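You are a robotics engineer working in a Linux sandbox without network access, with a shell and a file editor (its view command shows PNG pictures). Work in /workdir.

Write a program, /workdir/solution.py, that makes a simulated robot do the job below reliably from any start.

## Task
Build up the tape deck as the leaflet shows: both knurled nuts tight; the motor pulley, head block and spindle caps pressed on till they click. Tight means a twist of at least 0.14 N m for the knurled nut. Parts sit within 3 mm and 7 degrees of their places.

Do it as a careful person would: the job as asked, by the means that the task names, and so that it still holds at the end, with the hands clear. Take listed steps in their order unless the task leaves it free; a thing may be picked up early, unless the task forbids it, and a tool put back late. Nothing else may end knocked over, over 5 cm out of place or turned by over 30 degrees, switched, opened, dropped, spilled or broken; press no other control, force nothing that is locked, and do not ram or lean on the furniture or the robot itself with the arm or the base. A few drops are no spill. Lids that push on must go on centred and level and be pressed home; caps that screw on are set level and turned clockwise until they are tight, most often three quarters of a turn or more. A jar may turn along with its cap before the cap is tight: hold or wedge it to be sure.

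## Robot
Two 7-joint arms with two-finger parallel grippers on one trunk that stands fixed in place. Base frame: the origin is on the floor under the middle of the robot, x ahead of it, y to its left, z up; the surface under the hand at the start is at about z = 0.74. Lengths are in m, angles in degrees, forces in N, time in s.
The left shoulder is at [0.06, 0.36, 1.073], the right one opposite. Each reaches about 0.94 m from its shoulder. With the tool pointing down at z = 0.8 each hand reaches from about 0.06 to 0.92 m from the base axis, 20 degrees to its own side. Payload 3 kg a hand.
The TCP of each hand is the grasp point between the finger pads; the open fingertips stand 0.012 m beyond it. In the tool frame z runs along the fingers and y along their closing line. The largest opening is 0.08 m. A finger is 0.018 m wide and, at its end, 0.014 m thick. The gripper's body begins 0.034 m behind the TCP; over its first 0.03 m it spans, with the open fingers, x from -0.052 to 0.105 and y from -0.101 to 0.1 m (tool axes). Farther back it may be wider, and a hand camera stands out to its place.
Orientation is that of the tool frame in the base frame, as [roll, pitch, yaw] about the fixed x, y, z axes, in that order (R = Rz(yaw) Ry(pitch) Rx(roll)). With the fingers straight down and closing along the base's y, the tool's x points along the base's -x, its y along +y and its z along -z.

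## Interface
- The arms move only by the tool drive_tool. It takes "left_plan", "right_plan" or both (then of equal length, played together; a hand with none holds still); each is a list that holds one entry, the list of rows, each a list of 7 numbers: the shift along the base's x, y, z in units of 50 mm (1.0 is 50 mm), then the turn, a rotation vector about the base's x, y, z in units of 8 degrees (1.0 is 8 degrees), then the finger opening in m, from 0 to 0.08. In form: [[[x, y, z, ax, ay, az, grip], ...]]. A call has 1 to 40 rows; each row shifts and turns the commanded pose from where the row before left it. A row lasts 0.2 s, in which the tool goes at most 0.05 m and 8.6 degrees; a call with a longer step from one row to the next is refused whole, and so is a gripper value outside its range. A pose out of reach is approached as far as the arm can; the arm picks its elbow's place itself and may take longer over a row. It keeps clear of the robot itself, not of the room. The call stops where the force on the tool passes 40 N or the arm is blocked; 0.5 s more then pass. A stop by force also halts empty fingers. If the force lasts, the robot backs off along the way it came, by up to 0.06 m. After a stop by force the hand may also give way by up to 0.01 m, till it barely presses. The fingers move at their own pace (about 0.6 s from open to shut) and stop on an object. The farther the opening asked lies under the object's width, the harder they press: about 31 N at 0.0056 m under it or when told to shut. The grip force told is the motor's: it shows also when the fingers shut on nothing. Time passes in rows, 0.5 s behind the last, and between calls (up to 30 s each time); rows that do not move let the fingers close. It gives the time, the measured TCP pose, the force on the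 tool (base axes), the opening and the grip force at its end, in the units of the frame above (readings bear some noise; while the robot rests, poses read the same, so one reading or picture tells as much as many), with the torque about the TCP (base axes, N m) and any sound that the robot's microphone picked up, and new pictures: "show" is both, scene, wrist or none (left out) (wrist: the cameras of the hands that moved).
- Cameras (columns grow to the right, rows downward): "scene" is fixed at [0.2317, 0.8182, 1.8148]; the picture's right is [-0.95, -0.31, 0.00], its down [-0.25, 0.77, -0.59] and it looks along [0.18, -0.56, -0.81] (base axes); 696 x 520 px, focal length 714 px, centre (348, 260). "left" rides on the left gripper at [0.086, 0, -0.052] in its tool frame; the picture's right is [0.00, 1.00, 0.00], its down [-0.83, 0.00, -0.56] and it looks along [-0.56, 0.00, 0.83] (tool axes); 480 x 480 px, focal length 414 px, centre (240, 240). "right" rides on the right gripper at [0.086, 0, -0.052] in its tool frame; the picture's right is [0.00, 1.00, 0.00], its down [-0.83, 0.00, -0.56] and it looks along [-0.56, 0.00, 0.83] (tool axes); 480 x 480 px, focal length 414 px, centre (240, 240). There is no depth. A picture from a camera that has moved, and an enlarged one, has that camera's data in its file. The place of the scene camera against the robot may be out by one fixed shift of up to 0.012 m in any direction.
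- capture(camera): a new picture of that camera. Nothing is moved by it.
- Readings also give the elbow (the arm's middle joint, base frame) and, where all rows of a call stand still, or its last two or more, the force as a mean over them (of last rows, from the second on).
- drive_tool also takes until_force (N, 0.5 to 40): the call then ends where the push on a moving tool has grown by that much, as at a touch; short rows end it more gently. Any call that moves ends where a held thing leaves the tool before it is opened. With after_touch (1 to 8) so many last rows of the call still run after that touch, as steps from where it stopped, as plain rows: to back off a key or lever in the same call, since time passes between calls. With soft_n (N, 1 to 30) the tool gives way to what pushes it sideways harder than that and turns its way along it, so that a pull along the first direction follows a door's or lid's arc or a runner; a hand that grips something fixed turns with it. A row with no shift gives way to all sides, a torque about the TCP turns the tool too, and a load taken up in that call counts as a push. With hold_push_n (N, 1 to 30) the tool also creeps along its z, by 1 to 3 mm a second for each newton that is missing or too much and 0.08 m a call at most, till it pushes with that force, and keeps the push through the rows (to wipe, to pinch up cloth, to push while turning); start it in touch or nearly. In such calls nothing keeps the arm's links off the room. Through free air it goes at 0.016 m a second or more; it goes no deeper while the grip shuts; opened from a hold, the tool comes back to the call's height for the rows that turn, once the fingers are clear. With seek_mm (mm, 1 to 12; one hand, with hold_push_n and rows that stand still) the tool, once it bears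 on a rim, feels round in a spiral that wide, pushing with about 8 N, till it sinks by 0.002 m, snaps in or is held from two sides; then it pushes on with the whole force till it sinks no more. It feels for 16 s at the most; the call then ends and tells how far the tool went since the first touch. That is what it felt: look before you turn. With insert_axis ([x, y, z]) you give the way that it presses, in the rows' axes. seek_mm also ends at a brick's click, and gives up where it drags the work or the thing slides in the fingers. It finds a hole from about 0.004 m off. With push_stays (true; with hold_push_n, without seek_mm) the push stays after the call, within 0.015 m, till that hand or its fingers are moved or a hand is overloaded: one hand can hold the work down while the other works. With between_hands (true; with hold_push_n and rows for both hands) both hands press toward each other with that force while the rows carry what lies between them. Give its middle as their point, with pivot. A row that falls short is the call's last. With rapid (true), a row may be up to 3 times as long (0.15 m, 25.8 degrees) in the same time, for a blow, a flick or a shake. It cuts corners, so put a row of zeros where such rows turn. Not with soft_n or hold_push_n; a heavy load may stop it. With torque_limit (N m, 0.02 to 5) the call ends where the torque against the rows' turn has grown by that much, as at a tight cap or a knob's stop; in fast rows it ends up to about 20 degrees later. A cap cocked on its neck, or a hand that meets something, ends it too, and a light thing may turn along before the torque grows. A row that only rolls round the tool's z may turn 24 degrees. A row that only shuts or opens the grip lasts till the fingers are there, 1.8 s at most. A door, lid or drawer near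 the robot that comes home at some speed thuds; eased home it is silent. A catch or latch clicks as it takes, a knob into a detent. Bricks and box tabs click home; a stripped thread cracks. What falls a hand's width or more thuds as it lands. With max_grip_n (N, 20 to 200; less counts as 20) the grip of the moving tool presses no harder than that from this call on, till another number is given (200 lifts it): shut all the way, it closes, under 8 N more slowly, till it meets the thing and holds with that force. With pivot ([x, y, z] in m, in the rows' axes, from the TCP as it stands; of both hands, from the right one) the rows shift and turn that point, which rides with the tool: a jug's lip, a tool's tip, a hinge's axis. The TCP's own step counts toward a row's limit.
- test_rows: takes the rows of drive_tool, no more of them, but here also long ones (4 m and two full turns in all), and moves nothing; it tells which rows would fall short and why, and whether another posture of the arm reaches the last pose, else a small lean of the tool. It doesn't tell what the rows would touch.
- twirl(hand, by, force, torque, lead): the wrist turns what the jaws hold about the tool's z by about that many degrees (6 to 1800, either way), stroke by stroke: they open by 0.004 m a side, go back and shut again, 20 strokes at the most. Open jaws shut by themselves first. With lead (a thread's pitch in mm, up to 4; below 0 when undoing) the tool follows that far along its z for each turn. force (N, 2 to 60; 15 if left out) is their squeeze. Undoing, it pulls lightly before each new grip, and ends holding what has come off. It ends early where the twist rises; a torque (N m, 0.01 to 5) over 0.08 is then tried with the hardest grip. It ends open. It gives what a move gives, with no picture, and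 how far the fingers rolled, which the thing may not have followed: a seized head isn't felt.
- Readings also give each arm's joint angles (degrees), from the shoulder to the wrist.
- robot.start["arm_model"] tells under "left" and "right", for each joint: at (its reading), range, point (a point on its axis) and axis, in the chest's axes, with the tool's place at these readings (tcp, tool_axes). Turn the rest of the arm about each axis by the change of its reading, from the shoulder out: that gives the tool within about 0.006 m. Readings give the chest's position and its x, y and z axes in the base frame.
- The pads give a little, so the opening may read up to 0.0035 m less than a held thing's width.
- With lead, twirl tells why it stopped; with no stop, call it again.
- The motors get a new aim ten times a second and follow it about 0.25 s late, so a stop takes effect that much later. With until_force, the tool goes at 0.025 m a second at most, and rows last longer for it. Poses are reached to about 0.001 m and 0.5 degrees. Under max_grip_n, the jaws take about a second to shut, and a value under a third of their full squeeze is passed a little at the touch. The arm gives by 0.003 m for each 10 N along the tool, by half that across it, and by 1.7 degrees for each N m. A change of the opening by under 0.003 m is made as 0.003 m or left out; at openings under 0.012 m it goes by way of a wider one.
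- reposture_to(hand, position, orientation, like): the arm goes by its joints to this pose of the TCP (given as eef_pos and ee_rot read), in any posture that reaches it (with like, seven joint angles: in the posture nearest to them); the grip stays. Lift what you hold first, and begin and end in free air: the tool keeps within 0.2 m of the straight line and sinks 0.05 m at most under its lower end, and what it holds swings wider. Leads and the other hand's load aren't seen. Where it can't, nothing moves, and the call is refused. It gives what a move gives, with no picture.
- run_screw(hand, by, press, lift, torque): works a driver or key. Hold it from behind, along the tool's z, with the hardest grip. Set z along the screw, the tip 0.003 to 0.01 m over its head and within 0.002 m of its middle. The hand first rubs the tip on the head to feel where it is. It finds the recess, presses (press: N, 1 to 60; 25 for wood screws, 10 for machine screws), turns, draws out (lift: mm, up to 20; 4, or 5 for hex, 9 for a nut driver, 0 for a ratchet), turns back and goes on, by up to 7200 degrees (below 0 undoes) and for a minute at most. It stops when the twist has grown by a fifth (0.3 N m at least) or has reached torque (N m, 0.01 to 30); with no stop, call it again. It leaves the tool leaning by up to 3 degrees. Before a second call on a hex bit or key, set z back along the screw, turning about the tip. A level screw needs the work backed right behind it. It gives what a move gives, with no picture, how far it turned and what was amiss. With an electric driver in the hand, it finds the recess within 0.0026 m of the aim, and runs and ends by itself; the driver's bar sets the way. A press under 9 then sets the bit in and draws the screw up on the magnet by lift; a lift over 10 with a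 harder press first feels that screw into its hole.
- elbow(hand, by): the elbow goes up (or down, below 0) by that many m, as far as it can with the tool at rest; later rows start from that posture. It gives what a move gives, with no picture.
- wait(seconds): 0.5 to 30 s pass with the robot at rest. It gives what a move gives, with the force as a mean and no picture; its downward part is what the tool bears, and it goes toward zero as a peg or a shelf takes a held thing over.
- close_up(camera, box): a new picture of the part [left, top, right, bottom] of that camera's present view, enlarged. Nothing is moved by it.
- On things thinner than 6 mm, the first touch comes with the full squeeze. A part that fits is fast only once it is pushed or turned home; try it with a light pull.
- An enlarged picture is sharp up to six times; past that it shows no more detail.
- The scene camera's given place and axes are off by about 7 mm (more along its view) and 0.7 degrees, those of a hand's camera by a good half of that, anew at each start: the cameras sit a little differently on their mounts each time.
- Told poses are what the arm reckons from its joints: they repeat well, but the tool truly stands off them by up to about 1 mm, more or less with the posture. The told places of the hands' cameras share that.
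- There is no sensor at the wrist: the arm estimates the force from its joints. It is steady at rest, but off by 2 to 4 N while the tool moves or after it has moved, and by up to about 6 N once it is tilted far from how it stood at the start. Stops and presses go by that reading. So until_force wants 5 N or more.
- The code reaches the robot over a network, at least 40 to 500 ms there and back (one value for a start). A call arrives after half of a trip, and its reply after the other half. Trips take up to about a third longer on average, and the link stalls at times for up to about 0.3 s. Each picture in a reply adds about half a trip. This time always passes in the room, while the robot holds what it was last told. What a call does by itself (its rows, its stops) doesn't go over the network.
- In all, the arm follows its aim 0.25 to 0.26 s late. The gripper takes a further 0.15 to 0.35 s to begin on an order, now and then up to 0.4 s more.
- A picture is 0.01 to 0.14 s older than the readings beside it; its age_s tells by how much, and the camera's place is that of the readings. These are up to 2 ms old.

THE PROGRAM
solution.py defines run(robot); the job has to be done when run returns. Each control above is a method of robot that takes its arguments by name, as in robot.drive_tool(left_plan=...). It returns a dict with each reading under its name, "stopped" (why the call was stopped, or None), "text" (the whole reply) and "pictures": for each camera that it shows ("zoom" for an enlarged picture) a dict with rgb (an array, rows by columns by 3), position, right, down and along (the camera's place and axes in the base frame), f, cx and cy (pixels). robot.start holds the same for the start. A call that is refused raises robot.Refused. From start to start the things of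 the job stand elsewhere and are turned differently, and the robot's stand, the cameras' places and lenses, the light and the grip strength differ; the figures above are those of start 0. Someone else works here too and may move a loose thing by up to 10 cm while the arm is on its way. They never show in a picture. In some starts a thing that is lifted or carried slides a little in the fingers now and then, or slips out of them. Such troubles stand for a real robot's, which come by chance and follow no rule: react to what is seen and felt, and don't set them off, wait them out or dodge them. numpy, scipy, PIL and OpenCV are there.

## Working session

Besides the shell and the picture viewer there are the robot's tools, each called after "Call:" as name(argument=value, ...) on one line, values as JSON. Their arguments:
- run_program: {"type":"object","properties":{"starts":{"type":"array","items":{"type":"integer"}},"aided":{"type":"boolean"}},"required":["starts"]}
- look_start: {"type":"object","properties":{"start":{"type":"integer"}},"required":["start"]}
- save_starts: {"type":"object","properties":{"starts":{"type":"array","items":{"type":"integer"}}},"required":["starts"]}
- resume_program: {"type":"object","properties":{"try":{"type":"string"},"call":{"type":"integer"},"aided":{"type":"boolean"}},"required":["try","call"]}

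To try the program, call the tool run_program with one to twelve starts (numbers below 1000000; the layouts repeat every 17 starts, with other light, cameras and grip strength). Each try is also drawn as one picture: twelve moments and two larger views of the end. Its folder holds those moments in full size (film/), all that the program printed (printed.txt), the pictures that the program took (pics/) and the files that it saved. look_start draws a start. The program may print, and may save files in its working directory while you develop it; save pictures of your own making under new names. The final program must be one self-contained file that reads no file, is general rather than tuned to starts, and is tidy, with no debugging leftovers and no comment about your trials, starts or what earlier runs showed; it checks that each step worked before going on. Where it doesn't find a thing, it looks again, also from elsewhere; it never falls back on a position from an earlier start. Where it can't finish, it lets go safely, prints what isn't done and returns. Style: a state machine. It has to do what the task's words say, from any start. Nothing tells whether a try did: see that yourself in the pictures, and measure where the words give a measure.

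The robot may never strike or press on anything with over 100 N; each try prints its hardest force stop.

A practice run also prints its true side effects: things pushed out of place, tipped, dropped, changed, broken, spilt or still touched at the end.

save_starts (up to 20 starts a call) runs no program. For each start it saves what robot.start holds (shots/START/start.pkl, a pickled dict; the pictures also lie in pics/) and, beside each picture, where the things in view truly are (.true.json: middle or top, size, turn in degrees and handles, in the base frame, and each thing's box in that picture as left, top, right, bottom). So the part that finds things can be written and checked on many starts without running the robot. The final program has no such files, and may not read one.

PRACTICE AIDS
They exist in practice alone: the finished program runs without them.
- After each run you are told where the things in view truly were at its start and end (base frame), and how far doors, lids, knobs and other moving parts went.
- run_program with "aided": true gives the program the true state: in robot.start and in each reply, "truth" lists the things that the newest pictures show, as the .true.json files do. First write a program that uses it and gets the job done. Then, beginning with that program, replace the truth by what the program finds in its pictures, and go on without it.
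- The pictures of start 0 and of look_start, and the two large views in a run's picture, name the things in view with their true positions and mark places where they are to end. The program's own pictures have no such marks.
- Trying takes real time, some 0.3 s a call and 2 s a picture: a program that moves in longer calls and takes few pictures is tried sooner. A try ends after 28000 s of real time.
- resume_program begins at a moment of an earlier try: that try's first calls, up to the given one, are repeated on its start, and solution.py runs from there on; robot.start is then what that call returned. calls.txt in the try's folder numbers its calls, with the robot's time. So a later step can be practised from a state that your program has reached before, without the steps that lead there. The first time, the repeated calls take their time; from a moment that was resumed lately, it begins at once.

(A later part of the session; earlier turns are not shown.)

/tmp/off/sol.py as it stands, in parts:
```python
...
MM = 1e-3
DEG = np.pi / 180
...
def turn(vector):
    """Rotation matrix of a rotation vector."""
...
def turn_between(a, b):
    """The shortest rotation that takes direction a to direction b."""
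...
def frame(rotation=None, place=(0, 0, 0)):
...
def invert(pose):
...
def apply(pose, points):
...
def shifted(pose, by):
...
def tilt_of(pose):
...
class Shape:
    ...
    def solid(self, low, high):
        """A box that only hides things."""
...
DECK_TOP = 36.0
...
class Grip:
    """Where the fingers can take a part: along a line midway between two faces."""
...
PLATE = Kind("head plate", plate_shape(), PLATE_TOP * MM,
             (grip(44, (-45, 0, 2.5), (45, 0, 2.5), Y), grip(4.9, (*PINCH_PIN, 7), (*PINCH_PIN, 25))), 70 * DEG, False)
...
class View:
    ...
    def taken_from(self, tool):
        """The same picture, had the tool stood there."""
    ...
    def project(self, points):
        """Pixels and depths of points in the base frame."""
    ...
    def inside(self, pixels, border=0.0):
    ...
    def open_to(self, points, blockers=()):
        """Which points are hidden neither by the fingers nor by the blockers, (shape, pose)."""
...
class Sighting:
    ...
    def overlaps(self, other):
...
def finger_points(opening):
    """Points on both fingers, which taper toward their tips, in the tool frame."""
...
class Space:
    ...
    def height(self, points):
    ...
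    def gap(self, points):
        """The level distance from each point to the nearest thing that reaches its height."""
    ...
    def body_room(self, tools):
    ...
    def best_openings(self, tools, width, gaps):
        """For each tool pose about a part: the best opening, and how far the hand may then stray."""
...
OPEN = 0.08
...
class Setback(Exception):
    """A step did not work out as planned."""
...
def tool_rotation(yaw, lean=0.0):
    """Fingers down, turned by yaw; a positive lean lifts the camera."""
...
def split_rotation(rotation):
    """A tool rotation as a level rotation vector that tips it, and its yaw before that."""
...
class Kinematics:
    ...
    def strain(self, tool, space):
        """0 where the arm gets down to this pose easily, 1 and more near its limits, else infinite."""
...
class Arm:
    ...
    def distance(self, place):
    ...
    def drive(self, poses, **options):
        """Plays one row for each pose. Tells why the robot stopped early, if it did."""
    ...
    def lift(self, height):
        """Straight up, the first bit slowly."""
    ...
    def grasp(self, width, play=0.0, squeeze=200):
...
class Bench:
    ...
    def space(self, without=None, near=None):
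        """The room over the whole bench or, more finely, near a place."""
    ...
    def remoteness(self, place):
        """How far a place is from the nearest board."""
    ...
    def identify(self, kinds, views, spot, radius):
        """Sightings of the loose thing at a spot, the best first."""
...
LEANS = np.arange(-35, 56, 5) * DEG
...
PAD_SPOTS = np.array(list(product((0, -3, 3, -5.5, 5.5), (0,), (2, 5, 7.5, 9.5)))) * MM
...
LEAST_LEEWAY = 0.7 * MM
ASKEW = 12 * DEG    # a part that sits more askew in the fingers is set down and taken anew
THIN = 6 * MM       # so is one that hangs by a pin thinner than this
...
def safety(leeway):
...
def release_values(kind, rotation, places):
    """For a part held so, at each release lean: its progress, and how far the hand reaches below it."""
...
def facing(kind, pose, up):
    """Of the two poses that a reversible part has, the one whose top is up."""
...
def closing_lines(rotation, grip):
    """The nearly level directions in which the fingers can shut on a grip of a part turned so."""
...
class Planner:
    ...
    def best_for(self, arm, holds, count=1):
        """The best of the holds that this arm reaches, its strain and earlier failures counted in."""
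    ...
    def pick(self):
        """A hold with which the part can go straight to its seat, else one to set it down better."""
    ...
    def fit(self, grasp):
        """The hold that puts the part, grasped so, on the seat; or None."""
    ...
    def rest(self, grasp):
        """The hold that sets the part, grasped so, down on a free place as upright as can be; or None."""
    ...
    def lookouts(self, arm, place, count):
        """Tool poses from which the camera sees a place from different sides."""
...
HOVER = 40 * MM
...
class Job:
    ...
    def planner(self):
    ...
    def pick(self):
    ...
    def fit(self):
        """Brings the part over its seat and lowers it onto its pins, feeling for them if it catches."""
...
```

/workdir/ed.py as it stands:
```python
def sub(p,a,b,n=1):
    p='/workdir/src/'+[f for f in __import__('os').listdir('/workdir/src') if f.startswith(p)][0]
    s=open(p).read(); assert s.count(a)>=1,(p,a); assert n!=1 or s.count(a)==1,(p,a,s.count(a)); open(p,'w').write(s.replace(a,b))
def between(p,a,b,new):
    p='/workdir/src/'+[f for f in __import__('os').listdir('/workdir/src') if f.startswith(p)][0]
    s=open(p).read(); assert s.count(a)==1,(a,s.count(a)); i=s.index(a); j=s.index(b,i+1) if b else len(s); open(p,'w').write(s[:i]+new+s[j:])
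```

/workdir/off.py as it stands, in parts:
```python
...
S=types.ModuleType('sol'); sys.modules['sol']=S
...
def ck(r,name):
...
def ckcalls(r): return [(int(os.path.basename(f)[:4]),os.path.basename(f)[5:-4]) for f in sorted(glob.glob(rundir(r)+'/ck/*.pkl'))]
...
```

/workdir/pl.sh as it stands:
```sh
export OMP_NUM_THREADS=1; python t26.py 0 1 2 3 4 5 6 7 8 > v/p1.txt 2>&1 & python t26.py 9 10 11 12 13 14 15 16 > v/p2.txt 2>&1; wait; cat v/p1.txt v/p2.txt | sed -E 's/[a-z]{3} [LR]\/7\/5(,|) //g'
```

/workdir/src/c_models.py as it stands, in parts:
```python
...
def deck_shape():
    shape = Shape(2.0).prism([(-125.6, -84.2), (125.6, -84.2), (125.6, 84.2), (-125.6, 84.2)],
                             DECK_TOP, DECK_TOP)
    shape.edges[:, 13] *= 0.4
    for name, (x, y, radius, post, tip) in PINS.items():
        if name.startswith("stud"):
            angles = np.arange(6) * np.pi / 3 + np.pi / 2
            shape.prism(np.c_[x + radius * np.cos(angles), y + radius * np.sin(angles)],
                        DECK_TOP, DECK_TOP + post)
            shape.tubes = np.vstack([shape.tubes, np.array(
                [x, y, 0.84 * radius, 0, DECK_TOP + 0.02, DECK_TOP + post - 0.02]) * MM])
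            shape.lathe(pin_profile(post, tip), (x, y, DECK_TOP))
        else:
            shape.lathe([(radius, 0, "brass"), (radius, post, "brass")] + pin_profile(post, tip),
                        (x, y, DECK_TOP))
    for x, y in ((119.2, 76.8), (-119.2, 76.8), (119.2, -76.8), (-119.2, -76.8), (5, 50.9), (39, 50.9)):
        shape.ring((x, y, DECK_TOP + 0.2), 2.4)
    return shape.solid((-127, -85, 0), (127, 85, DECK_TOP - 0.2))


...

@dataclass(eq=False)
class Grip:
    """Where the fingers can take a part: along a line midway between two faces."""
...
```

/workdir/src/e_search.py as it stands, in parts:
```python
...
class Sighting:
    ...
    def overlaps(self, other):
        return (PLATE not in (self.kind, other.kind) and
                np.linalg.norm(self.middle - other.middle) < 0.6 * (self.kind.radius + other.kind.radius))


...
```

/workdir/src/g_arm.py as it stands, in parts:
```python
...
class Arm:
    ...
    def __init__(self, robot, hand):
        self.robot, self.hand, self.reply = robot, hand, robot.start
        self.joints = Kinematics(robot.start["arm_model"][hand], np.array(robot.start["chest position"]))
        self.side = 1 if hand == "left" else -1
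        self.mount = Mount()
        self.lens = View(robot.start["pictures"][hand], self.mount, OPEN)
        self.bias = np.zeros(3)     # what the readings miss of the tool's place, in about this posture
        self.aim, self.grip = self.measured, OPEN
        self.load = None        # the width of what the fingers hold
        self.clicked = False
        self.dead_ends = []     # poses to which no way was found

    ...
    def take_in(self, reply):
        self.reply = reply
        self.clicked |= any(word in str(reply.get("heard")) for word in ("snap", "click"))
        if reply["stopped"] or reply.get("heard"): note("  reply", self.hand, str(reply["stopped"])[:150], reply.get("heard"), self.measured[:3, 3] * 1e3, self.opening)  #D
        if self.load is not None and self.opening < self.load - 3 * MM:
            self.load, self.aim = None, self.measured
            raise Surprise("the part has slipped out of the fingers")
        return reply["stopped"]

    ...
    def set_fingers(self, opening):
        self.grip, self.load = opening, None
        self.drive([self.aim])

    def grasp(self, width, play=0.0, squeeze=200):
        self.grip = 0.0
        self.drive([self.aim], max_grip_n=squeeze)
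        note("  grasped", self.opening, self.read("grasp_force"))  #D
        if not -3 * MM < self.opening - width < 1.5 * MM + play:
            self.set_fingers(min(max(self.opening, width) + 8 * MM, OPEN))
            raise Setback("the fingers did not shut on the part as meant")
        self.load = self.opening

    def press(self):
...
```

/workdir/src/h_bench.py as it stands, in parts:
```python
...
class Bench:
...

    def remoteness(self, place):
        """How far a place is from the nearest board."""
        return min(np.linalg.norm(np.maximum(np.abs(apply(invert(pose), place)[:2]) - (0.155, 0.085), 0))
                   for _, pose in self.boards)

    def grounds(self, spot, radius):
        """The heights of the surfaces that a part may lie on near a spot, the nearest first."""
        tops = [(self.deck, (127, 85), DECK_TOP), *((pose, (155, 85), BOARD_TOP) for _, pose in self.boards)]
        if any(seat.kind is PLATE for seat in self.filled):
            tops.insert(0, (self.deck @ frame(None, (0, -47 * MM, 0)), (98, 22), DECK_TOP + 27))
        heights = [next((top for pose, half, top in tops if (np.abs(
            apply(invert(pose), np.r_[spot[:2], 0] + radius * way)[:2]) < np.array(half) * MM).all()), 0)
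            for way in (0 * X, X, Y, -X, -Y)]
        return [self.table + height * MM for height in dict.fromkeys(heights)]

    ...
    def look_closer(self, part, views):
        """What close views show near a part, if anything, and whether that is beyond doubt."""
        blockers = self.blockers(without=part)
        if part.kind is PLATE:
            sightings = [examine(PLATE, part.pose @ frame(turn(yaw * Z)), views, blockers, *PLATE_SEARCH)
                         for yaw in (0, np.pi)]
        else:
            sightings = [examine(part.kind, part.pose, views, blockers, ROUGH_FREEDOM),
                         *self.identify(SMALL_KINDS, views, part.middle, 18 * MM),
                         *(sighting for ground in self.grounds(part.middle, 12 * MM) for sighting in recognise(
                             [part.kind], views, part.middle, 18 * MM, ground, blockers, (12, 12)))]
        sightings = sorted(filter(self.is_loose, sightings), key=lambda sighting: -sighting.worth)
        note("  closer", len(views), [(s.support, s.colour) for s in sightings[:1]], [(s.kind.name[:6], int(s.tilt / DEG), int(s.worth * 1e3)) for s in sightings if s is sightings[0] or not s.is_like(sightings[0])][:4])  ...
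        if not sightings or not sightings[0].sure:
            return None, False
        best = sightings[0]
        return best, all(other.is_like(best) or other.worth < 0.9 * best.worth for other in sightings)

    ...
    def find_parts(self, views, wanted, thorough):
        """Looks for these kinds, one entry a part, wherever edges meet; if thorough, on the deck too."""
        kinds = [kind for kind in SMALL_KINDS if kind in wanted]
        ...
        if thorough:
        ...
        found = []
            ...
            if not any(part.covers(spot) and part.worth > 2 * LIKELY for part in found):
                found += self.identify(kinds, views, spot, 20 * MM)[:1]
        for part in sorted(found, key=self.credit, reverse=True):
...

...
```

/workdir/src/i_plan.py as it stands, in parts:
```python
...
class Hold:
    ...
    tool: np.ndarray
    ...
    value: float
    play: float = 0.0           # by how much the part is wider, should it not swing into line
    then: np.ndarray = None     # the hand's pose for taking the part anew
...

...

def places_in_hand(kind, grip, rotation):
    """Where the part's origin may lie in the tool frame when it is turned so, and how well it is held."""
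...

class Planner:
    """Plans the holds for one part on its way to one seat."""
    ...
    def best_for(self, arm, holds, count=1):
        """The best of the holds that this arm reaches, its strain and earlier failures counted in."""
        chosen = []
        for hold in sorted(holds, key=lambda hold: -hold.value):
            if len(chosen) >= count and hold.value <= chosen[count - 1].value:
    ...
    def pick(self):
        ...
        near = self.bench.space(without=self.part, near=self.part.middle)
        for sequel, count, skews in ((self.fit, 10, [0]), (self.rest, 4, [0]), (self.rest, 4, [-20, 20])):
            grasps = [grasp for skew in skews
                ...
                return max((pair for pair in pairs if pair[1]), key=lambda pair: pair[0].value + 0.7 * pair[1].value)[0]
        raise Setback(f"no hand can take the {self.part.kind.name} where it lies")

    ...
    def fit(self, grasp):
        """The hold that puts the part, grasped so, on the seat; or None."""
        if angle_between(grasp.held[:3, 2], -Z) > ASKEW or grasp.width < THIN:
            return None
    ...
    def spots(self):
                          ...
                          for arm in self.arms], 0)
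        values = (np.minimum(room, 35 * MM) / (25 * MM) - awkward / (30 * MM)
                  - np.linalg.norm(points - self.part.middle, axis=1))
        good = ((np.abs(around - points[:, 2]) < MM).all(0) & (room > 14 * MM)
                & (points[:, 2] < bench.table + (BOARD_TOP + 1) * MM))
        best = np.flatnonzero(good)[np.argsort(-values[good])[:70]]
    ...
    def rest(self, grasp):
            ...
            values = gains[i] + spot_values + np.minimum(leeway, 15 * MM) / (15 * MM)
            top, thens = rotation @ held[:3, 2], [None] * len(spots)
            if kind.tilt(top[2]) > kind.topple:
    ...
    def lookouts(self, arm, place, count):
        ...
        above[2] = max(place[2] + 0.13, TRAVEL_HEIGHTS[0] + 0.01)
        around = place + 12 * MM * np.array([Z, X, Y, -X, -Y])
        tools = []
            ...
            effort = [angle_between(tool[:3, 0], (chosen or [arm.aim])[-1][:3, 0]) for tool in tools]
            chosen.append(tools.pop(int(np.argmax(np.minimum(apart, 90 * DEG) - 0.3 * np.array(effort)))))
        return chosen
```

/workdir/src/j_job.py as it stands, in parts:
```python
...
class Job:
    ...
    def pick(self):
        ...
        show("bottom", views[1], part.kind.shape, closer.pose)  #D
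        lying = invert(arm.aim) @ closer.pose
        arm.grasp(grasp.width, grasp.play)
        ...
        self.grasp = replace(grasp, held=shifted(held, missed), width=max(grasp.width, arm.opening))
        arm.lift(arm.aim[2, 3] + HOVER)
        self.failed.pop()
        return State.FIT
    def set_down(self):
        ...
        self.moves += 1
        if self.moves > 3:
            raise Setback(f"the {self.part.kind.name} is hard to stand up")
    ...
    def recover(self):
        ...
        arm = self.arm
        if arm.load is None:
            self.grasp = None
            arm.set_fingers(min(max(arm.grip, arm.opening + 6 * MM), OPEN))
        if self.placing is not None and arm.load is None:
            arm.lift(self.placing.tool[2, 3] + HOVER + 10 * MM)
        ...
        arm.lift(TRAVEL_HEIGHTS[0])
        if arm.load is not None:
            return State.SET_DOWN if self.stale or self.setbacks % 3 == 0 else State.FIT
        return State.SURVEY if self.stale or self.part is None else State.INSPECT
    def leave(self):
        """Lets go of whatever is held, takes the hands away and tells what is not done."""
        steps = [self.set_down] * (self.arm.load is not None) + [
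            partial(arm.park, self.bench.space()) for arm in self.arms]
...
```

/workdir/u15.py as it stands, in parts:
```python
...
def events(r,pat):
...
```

```bash
cd /workdir && cp -r src /tmp/src_028 && sh pl.sh > v/pl_before.txt; python - <<'EOF'
from ed import *
sub('c_','shape.solid((-127, -85, 0), (127, 85, DECK_TOP - 0.2))','shape.solid((-128, -86, 0), (128, 86, DECK_TOP - 0.2))')
# arm
sub('g_','''        if self.load is not None and self.opening < self.load - 3 * MM:
            self.load, self.aim = None, self.measured
''','''        if self.loaded and (self.opening < 2.5 * MM or "left the tool" in str(reply["stopped"])):
            self.loaded, self.aim = False, self.measured
''')
sub('g_','''        self.load = None        # the width of what the fingers hold
        self.clicked = False
''','''        self.loaded = self.clicked = False
''')
sub('g_','self.grip, self.load = opening, None','self.grip, self.loaded = opening, False')
sub('g_','if not -3 * MM < self.opening - width < 1.5 * MM + play:','if not -3 * MM - play < self.opening - width < 1.5 * MM:')
sub('g_','        self.load = self.opening\n','        self.loaded = True\n')
sub('g_','        self.load = None\n        self.drive([nudged','        self.loaded = False\n        self.drive([nudged')
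sub('j_','''        if arm.load is None:
            self.grasp = None''','''        if not arm.loaded:
            self.grasp = None''')
sub('j_','if self.placing is not None and arm.load is None:','if self.placing is not None and not arm.loaded:')
sub('j_','        if arm.load is not None:\n','        if arm.loaded:\n')
sub('j_','[self.set_down] * (self.arm.load is not None)','[self.set_down] * self.arm.loaded')
between('j_','        lying = invert(arm.aim) @ closer.pose','        arm.lift(arm.aim[2, 3] + HOVER)\n        self.failed.pop()','''        missed = (apply(invert(arm.aim), closer.middle) - apply(grasp.held, part.kind.middle)) * (1, 0, 1)
        arm.grasp(grasp.width, grasp.play)
        self.grasp = replace(grasp, held=shifted(grasp.held, missed))
''')
sub('j_','if self.moves > 3:','if self.moves > 4:')
# planner
sub('i_','play: float = 0.0           # by how much the part is wider, should it not swing into line','play: float = 0.0           # by how much the part may get narrower, as it swings in the fingers')
between('i_','def places_in_hand','class Planner','''def loose_grips(kind, rotation):
    """Grips straight across a part that is turned so, from all sides, the narrowest first."""
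    grips = []
    for yaw in np.arange(0, 180, 15) * DEG:
        across, along = turn(yaw * Z)[:2] @ rotation
        extent = (kind.points - kind.middle) @ across
        middle = kind.middle + across * (extent.max() + extent.min()) / 2
        grips.append(Grip(np.ptp(extent), middle - 3.5 * MM * along, middle + 3.5 * MM * along, across))
    return sorted((grip for grip in grips if grip.width < OPEN), key=lambda grip: grip.width)


def places_in_hand(kind, grip, rotation, lean):
    """Where the part's origin may lie in the tool frame when it is turned so, and how well it is held.

    The fingers, coming down at that lean, have to get past the part's wider portions.
    """
    line, points = grip.line @ rotation.T, kind.points @ rotation.T
    places = (PAD_SPOTS - line[1::max(3, len(line) // 9), None]).reshape(-1, 3)
    places = places[np.unique(np.rint(places / (1.5 * MM)), axis=0, return_index=True)[1]]
    x, _, z = np.moveaxis(line + places[:, None], -1, 0)
    on_pad = (np.abs(x) < 8 * MM) * np.interp(z / MM, (-6, -5, 8, 11.5), (0, 1, 1, 0.5), right=0)
    length = on_pad.sum(1)
    off_middle = np.abs((x * on_pad).sum(1)) / np.maximum(length, 1)
    off_balance = np.abs((rotation @ kind.middle + places)[:, 0])
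    x, y, z = np.moveaxis(points + places[:, None], -1, 0)
    wider, depth = np.abs(y) - grip.width / 2, 13.2 * MM - z
    swept = depth * np.tan(lean) / 2 * (wider > 2.5 * MM)
    snags = ((wider > 0.6 * MM) & (depth > 0) & (np.abs(x - swept) < 10.5 * MM + np.abs(swept))
             | (np.abs(x) < 25 * MM) & (z < -29 * MM)).any(1)
    good = (length >= 4) & ~snags
    return places[good], (0.2 * np.minimum(length, 10) - (0.1 * off_middle + 0.015 * off_balance) / MM)[good]


def find_grasps(part, space, manner):
    """Holds that the hand has room for."""
    kind, grasps, in_line = part.kind, [], manner is Manner.IN_LINE
    pose = facing(kind, part.pose, Z)
    bottom = min(apply(pose, kind.points)[:, 2].min(), space.height(part.middle))
    grips = [grip for grip in kind.grips if grip.width > THIN or not in_line]
    for rank, grip in enumerate(loose_grips(kind, pose[:3, :3]) if manner is Manner.LOOSE else grips):
        play = grip.width / 2 * (manner is Manner.LOOSE)
        for line in closing_lines(pose[:3, :3], grip):
            yaw = np.arctan2(-line[0], line[1])
            roll = turn_between(turn(yaw * Z) @ Y, line)
            axis = (roll @ turn(yaw * Z)).T @ pose[:3, 2]
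            for lean in [np.arctan2(axis[0], axis[2])] if in_line else LEANS:
                if abs(lean) > LEANS[-1] or in_line and abs(axis[1]) > 0.1:
                    continue
                rotation = roll @ tool_rotation(yaw, lean)
                in_hand = rotation.T @ pose[:3, :3]
                places, values = places_in_hand(kind, grip, in_hand, lean)
                values = values - 0.3 * abs(lean) - 0.3 * rank
                if not in_line:
                    values = values + release_values(kind, in_hand, places)[0].max(1)
                points = pose[:3, 3] - places @ rotation.T
                tips = points[:, 2] + (finger_points(grip.width) @ rotation[2]).min() - bottom
                usable = np.isfinite(values) & (tips > 0)
                if not usable.any():
                    continue
                tools = np.array([frame(rotation, point) for point in points[usable]])
                openings, leeway = space.best_openings(tools, grip.width, np.array([7, 5, 3.5, 2]) * MM)
                values = (values + 0.15 * np.minimum(tips, 4 * MM) / MM)[usable] + safety(leeway)
                grasps += [Hold(tools[i], facing(kind, invert(tools[i]) @ pose, -Z), grip.width, openings[i],
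                                values[i], play) for i in np.argsort(-values)[:3]
                           if leeway[i] > LEAST_LEEWAY and openings[i] <= OPEN]
    return grasps


''')
sub('i_','''@dataclass(eq=False)
class Hold:''','''class Manner(Enum):
    """Ways to take a part, the best first."""
    IN_LINE = auto()    # by a grip, with the fingers along its axis, so that it can go straight to its seat
    LEANING = auto()    # by a grip, at any lean, to stand it up or to move it
    LOOSE = auto()      # across it anyhow, to get it out of a tight place


@dataclass(eq=False)
class Hold:''')
between('i_','        for sequel, count, skews in','        raise Setback(f"no hand','''        for manner in Manner:
            sequel, count = (self.fit, 10) if manner is Manner.IN_LINE else (self.rest, 4)
            grasps = find_grasps(self.part, near, manner)
            pairs = [(grasp, sequel(grasp)) for arm in self.arms for grasp in self.best_for(arm, grasps, count)]
            if any(following for _, following in pairs):
                return max((pair for pair in pairs if pair[1]), key=lambda pair: pair[0].value + 0.7 * pair[1].value)[0]
''')
sub('i_','> ASKEW or grasp.width < THIN:','> ASKEW or grasp.width < THIN or grasp.play:')
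sub('i_','''        values = (np.minimum(room, 35 * MM) / (25 * MM) - awkward / (30 * MM)
                  - np.linalg.norm(points - self.part.middle, axis=1))
''','''        values = (np.minimum(room, 35 * MM) / (25 * MM) - awkward / (30 * MM)
                  + np.minimum(self.space.gap(points + 45 * MM * Z), 0.11) / 0.07
                  - np.linalg.norm(points - self.part.middle, axis=1))
''')
sub('i_','''            top, thens = rotation''','''            values -= 2 * (np.abs(rotation - grasp.tool[:3, :3]).max() < 0.6 and not kind.round)
            top, thens = rotation''')
between('i_','        around = place + 12 * MM','        chosen = []\n        while tools','''        around = place + 7 * MM * np.array([Z, X, Y, -X, -Y])
        tools, shown = [], []
        for yaw in heading + np.arange(-150, 151, 30) * DEG:
            for tool in (frame(tool_rotation(yaw), above + rise * Z) for rise in (0, 0.04, 0.08)):
                view = arm.lens.taken_from(tool)
                share = view.open_to(around, blockers).mean()
                if (view.inside(view.project(around)[0], 40).all() and share > 0.5
                        and self.space.body_room([shifted(tool, -15 * MM * Z)])[0] > 12 * MM
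                        and arm.joints.strain(tool, self.space) < 1.2):
                    tools.append(tool)
                    shown.append(share)
                    break
''')
sub('i_','''            chosen.append(tools.pop(int(np.argmax(np.minimum(apart, 90 * DEG) - 0.3 * np.array(effort)))))
''','''            best = int(np.argmax(np.minimum(apart, 90 * DEG) - 0.3 * np.array(effort) + 4 * np.array(shown)))
            chosen.append(tools.pop(best))
            del shown[best]
''')
# bench
between('h_','    def remoteness','    def grounds','''    def remoteness(self, place):
        """How far a place is from the deck or the nearest board."""
        return min(np.linalg.norm(np.maximum(np.abs(apply(invert(pose), place)[:2]) - (0.155, 0.085), 0))
                   for pose in (self.deck, *(pose for _, pose in self.boards)))

''')
sub('h_','found += self.identify(kinds, views, spot, 20 * MM)[:1]','found += self.identify(kinds, views, spot, 20 * MM)[:None if thorough else 1]')
sub('h_','''        if not sightings or not sightings[0].sure:
''','''        own = next((sighting for sighting in sightings if sighting.kind is part.kind and sighting.sure), None)
        sightings = [sighting for sighting in sightings if own is None or sighting.overlaps(own)]
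        if not sightings or not sightings[0].sure:
''')
sub('e_','''        return (PLATE not in (self.kind, other.kind) and
                np.linalg.norm(self.middle - other.middle) < 0.6 * (self.kind.radius + other.kind.radius))''','''        return ((self.kind is PLATE) == (other.kind is PLATE) and
                np.linalg.norm(self.middle - other.middle) < 0.6 * (self.kind.radius + other.kind.radius))''')
EOF
grep -n "\.load\b" src/*.py e_drop.py | head; sed -i 's/B.boards=list(zip(BOARDS,b\[.boards.\]))/&; B.plate_home=[p for n,p,s in b["loose"] if n=="head plate"][0]/' t26.py; sh pl.sh > v/pl_after.txt; cat v/pl_after.txt | cut -c1-420
```

```text
e_drop.py:25:        if st['now'] and arm.load is not None and len(poses) > 4:
e_drop.py:31:            for row in plan[f"{arm.hand}_plan"][0][min(i, 36):]: row[6] = min(arm.load + 0.012, 0.08)
e_drop.py:32:            arm.grip, arm.load = min(arm.load + 0.012, 0.08), None
e_drop.py:39:        if not job.todo or job.reviewed or job.arm.load is not None: return leave()
Still running in the background as job /tmp/bash_jobs.1000/32f53f421300 (pid 8414).
```

```bash
cd /workdir && cut -c1-330 v/pl_before.txt | head -5; echo; cut -c1-400 v/pl_after.txt; echo; for f in v/pl_before.txt v/pl_after.txt; do grep -o "\[" $f | wc -l; grep -c NOPICK $f; done
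```

```text
Traceback (most recent call last):
  File "/workdir/t26.py", line 22, in <module>
    try: g=P.pick()
           ~~~~~~^^
  File "/workdir/src/i_plan.py", line 152, in pick

0 mot [86 R-10/7>55 t21] R/7/5w15, hea L/5/5, spi [90 L-20/7>52 t18]d1 L/7/5 t28
1 mot [86 R-20/4>52 t13] R/7/5w15, knu [90 R-5/4>-5 t90] [90 R-30/7>50 t9] R/7/5, hea [25 L0/2>-25 t0] L/7/5, gui [89 L-20/7>55 t15] R/7/5, t46
2 mot [86 R-20/7>48 t18] R/7/5, knu [179 R50/7>-22 t107] [90 L-25/7>52 t12] R/7/5, knu [176 L50/2>-20 t107] [90 L-25/7>52 t12] L/7/5, t34
3 mot [87 R-25/3>50 t12] R/7/5w15, hea [89 L0/3>0 t89] [90 L-20/7>55 t14] L/7/5w21, gui [89 R-15/4>55 t19] R/7/5, spi [91 R0/7>0 t90] [90 R-30/7>52 t7] R/7/5 t78
4 mot [86 R-25/4>55 t6] R/7/5w15, fly L20/7/5, knu [178 L45/5>-22 t112] [90 R-25/7>52 t12] L/7/5, gui [89 R-15/3>55 t19] L/7/5, spi [140 R30/7>-20 t90] [90 L-30/7>52 t7] R/7/5 t70
5 mot [86 R-30/7>52 t4] R/7/5w15, hea L/7/5w21, t22
6 mot [86 R0/4>-5 t90] [90 R-25/7>52 t12] L/7/5, t24
7 mot [86 L-10/3>52 t24]d2 L/7/5, fly R19/7/5, t17
8 mot [132 R-20/7>22 t90] [90 L-25/7>52 t12] R/7/5, idl L34/7/5, hea L/7/5w21, t22
9 mot [86 R45/7>-25 t16] L/7/5w15, pin [89 L-15/4>52 t22]d1 L/7/5, hea [87 L-5/7>-2 t90] [90 L-30/7>55 t4] L/7/5, gui [0 R0/7>0 t0] L/7/5, spi [91 R-20/7>52 t18]d1 R/7/5 t52
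10 mot [89 R-20/3>52 t17]d1 R/7/5w15, idl [30 L5/7>35 t0] L/7/5, ree R22/7/5, spi [88 R-20/7>52 t15] R/7/5, spi [87 L-20/7>52 t14] L/7/5 t33
11 mot [87 R0/7>2 t89] [90 R-25/7>52 t12] R/7/4w15, fly L20/7/5, hea [92 L50/5>-28 t14]d1 L/7/5, t26
12 mot [86 R-20/7>52 t13] L/7/5w15, fly L-20/7/5, idl R27/3/5, knu [85 L35/5>-28 t23] L/7/5, hea L26/7/5w21, spi [91 L-20/7>52 t18]d1 L/7/5, spi [87 L-20/7>52 t15] L/7/5 t31
13 mot [86 L-20/4>52 t14] L/7/5, hea L/7/5w21, gui [89 L-20/7>52 t17] R/7/5, spi [0 R0/7>0 t0] L/7/5, t42
14 mot [86 R0/6>2 t88] [90 R-25/7>52 t12] L/7/5, idl R30/7/5, t23
15 mot [86 R50/2>-20 t16]d4 R/7/5w15, pin [89 L35/2>-28 t31]d1 L/7/5, hea L/7/5w21, t25
16 mot [86 R-25/4>52 t9] L/7/5, idl [31 L0/7>-30 t1] L/7/5, hea [26 R29/4>52 t0] R/7/5, gui [89 L-20/5>52 t18]d1 L/7/5, ree R22/7/5, spi [91 R-20/7>52 t18]d1 R/7/5 t37

31
0
59
0
```

```bash
cd /workdir && cat > u18.py <<'EOF'
from u15 import *
import time
def plan(job):
    t=time.process_time(); job.failed=[]
    try:
        pl=job.planner(); g=pl.pick(); f=pl.fit(g); r=f or pl.rest(g)
        near=job.bench.space(without=job.part,near=job.part.middle); lee=near.best_openings([g.tool],g.width,[(g.opening-g.width)/2])[1][0]
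        print('   ',g.arm.hand,'w %.1f o %.1f play %.0f lean %d yaw %d leeway %.1f'%(g.width*1e3,g.opening*1e3,g.play*1e3,np.arcsin(g.tool[2,0])/DEG,S.split_rotation(g.tool[:3,:3])[1]/DEG,lee*1e3),'mid',S.apply(g.held,job.part.kind.middle)*1e3,'FIT' if f else 'rest lean %d yaw %d tilt %d'%(np.arcsin(r.tool[2,0])/DEG,S.split_rotation(r.tool[:3,:3])[1]/DEG,S.tilt_of(r.tool@g.held)/DEG),r.tool[:3,3],'t %.1f'%(time.process_time()-t))
    except S.Setback as e: print('   ',e,'t %.1f'%(time.process_time()-t))
if __name__=='__main__':
  for s,pat,k in ((85,'take the head plate',0),(95,'beside the flywheel',0),(97,'beside the flywheel',0),(91,'take the knurled',0),(91,'take the guide',0),(99,'take the head',0),(99,'take the spindle',0)):
    r='028_start%d'%s; call,st,l=events(r,pat)[k]; job=ck(r,'%04d_%s'%(call,st)); print(s,pat,call); plan(job)
  r='028_start93'; c=events(r,'hard to stand')[0][0]; call=[x for x,n in ckcalls(r) if n=='PICK' and x<c][-1]; print(93,call); plan(ck(r,'%04d_PICK'%call))
  for s,pat in ((87,'pinch roller is not where'),(87,'guide roller is not where'),(97,'cap is not where')):
    r='028_start%d'%s; call,st,l=events(r,pat)[0]; job=ck(r,'%04d_%s'%(call,st)); arm=min(job.arms,key=lambda a:a.distance(job.part.middle))
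    print(s,pat,call,[int(S.split_rotation(t[:3,:3])[1]/DEG) for t in job.planner().lookouts(arm,job.part.middle,4)]); plan(job)
EOF
python u18.py
```

```text
85 take the head plate 953
    left w 44.0 o 58.0 play 0 lean 0 yaw 177 leeway 6.0 mid [-39.5  -0.    9.5] FIT [0.466 0.143 0.81 ] t 0.3
95 beside the flywheel 480
    right w 54.6 o 68.6 play 0 lean 55 yaw -46 leeway 5.0 mid [-14.747  -0.      4.726] rest lean -32 yaw 119 tilt 39 [ 0.507 -0.242  0.781] t 3.2
97 beside the flywheel 394
    right w 54.6 o 64.6 play 0 lean -29 yaw 120 leeway 2.0 mid [ 6.919  0.    10.917] rest lean 55 yaw 180 tilt 41 [ 0.552 -0.068  0.786] t 1.4
91 take the knurled 867
    left w 19.9 o 33.9 play 10 lean -10 yaw -89 leeway 4.0 mid [-3.985 -1.333  9.674] rest lean -12 yaw 180 tilt 88 [0.466 0.269 0.767] t 10.1
91 take the guide 1541
    right w 23.4 o 33.4 play 12 lean 5 yaw 135 leeway 2.0 mid [-3.508 -0.     9.674] rest lean 5 yaw 0 tilt 90 [ 0.442 -0.18   0.767] t 19.3
99 take the head 1465
    left w 27.1 o 41.1 play 14 lean 0 yaw -105 leeway 7.0 mid [-1.     1.552  7.5  ] rest lean -22 yaw -149 tilt 13 [0.48  0.321 0.767] t 12.1
99 take the spindle 2247
    right w 19.4 o 23.4 play 10 lean 10 yaw 15 leeway 2.0 mid [-4.97  -0.755  9.153] rest lean -25 yaw 90 tilt 112 [ 0.582 -0.171  0.765] t 12.1
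93 1409
    left w 36.0 o 50.0 play 0 lean 0 yaw -60 leeway 7.0 mid [0.  0.  6.6] rest lean 0 yaw 180 tilt 0 [0.594 0.325 0.767] t 5.4
87 pinch roller is not where 1237 [-10, -100, -160, -130]
    left w 20.2 o 34.2 play 0 lean 19 yaw 89 leeway 4.0 mid [ 4.65  -0.    11.851] rest lean 20 yaw 119 tilt 0 [0.517 0.391 0.767] t 6.0
87 guide roller is not where 1958 [124, 34, 64, -175]
    left w 15.6 o 29.6 play 0 lean 19 yaw -90 leeway 4.0 mid [ 4.976  0.    10.959] rest lean 20 yaw 180 tilt 0 [ 0.527 -0.096  0.766] t 13.8
97 cap is not where 2567 [1, -88, -178, 61]
    left w 15.0 o 29.0 play 0 lean 0 yaw -105 leeway 4.8 mid [5.5  0.   6.05] FIT [0.575 0.208 0.835] t 1.2
```

```bash
cd /workdir && python - <<'EOF'
import glob,re,numpy as np,collections
rows=[]
for f in sorted(glob.glob('runs/02[368]*/log.txt')):
    L=[l for l in open(f) if not l.startswith('    ')]
    for i,l in enumerate(L):
        if l.startswith('TIGHTEN'):
            j=i+1
            while j<len(L) and L[j].startswith(' '): j+=1
            blk=L[i:j]; tw=[k for k,b in enumerate(blk) if b.startswith('  twirl')]
            if not tw: continue
            stop=[b for b in blk[:tw[-1]] if b.startswith('  reply')]
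            after=[b for b in blk[tw[-1]:] if b.startswith('  reply')]
            w=[b for b in blk if 'wrung' in b][0]; v=[float(x) for x in re.findall(r'-?[\d.]+(?:e-?\d+)?',w)]
            rows.append((f[5:16],any('twist' in s for s in stop),len(after),v[0],v[3]))
print(len(rows),collections.Counter((r[1],r[2]) for r in rows))
for k in (True,False):
    t=np.array([r[4] for r in rows if r[1]==k]); print(k,len(t),np.round(np.sort(t),2))
print(np.round(np.percentile([r[3] for r in rows],[0,10,50,90,100]),1))
EOF
grep -A14 -m1 ^TIGHTEN runs/026_start80/log.txt | grep -v "^    " | cut -c1-220
```

```text
50 Counter({(True, 0): 48, (False, 0): 1, (True, 1): 1})
True 49 [-0.37 -0.19 -0.16 -0.15 -0.09 -0.08 -0.08 -0.08 -0.07 -0.06 -0.06 -0.06
 -0.05 -0.05 -0.05 -0.03 -0.03 -0.02 -0.01 -0.01  0.    0.01  0.01  0.02
  0.03  0.03  0.03  0.03  0.05  0.05  0.06  0.06  0.09  0.09  0.11  0.11
  0.12  0.13  0.14  0.15  0.16  0.17  0.17  0.18  0.2   0.22  0.25  0.28
  0.35]
False 1 [-0.02]
[23.4 24.  27.5 30.6 33.2]
TIGHTEN t=483 knurled nut left [ 25  17   1 128  -1  34   1]
  settle [0.044 0.112 0.099] [-0.111  0.258  0.023]
  twirl 2933 1130 7 [547.363 111.063 821.771]
  twirl 1803 900 6 [547.163 111.563 820.971]
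  twirl 903.4 434 8 [546.563 112.563 822.171]
  reply left the twist at the wrist rose to the torque asked for None [546.863 112.063 822.171] 0.029
  twirl 469.4 2 2 [546.863 112.063 822.171]
  grasped 0.0181 26.2
  wrung 26 (0.22 0.06 -0.05)
CHECK t=699 knurled nut left [-10  23  36 127 -23  35 -41]
  deck 0.7494 0.5324 [-0.728  0.588 -0.118  7.521]
  check 0.7905 0.8937 [-0.435  0.239  0.729] 0.5533
```

```bash
cd /workdir && ls && wc -l src/*.py && cat build.py
```

```text
__pycache__
a.txt
b.txt
build.py
data
dev.py
devhooks.py
dims.py
dropmode.txt
e1.py
e_drop.py
e_self.py
ed.py
ex.py
ex2.py
mkexp.py
mont.py
off.py
pics
pl.sh
resume.txt
runs
shots
sol_023.py
solution.py
src
start0
t1.py
t10.py
t11.py
t12.py
t13.py
t14.py
t15.py
t16.py
t17.py
t18.py
t19.py
t2.py
t20.py
t21.py
t22.py
t23.py
t24.py
t25.py
t26.py
t27.py
t28.py
t3.py
t4.py
t5.py
t6.py
t7.py
t8.py
t9.py
truths.py
u1.py
u10.py
u11.py
u12.py
u13.py
u14.py
u15.py
u16.py
u17.py
u18.py
u1b.py
u2.py
u3.py
u4.py
u5.py
u6.py
u7.py
u8.py
u9.py
v
   101 src/a_geom.py
   194 src/b_shape.py
   247 src/c_models.py
   207 src/d_fit.py
   305 src/e_search.py
    79 src/f_space.py
   386 src/g_arm.py
   258 src/h_bench.py
   267 src/i_plan.py
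   373 src/j_job.py
  2417 total
import glob,sys,re
dev=len(sys.argv)>1
text='\n\n\n'.join(open(f).read().strip('\n') for f in sorted(glob.glob('/workdir/src/*.py')))+'\n'
if dev: text=text.replace('def run(robot):','def _run(robot):')+'\n\n'+open('/workdir/devhooks.py').read()
else: text=''.join(l for l in text.splitlines(True) if not l.rstrip().endswith('#D'))
compile(text,'solution.py','exec'); open('/workdir/solution.py','w').write(text); print(len(text.splitlines()),'lines')
[ctx4] batch 1 started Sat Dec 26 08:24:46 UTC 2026
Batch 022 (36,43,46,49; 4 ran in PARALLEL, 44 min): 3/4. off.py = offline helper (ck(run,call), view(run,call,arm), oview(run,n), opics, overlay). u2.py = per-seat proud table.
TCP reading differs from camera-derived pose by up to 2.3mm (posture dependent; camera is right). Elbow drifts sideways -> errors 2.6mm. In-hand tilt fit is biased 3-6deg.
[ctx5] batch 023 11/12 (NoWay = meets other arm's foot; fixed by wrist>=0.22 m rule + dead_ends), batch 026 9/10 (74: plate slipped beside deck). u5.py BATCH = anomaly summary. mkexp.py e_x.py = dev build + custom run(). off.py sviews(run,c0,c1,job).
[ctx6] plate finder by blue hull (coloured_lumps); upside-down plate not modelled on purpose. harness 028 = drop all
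```

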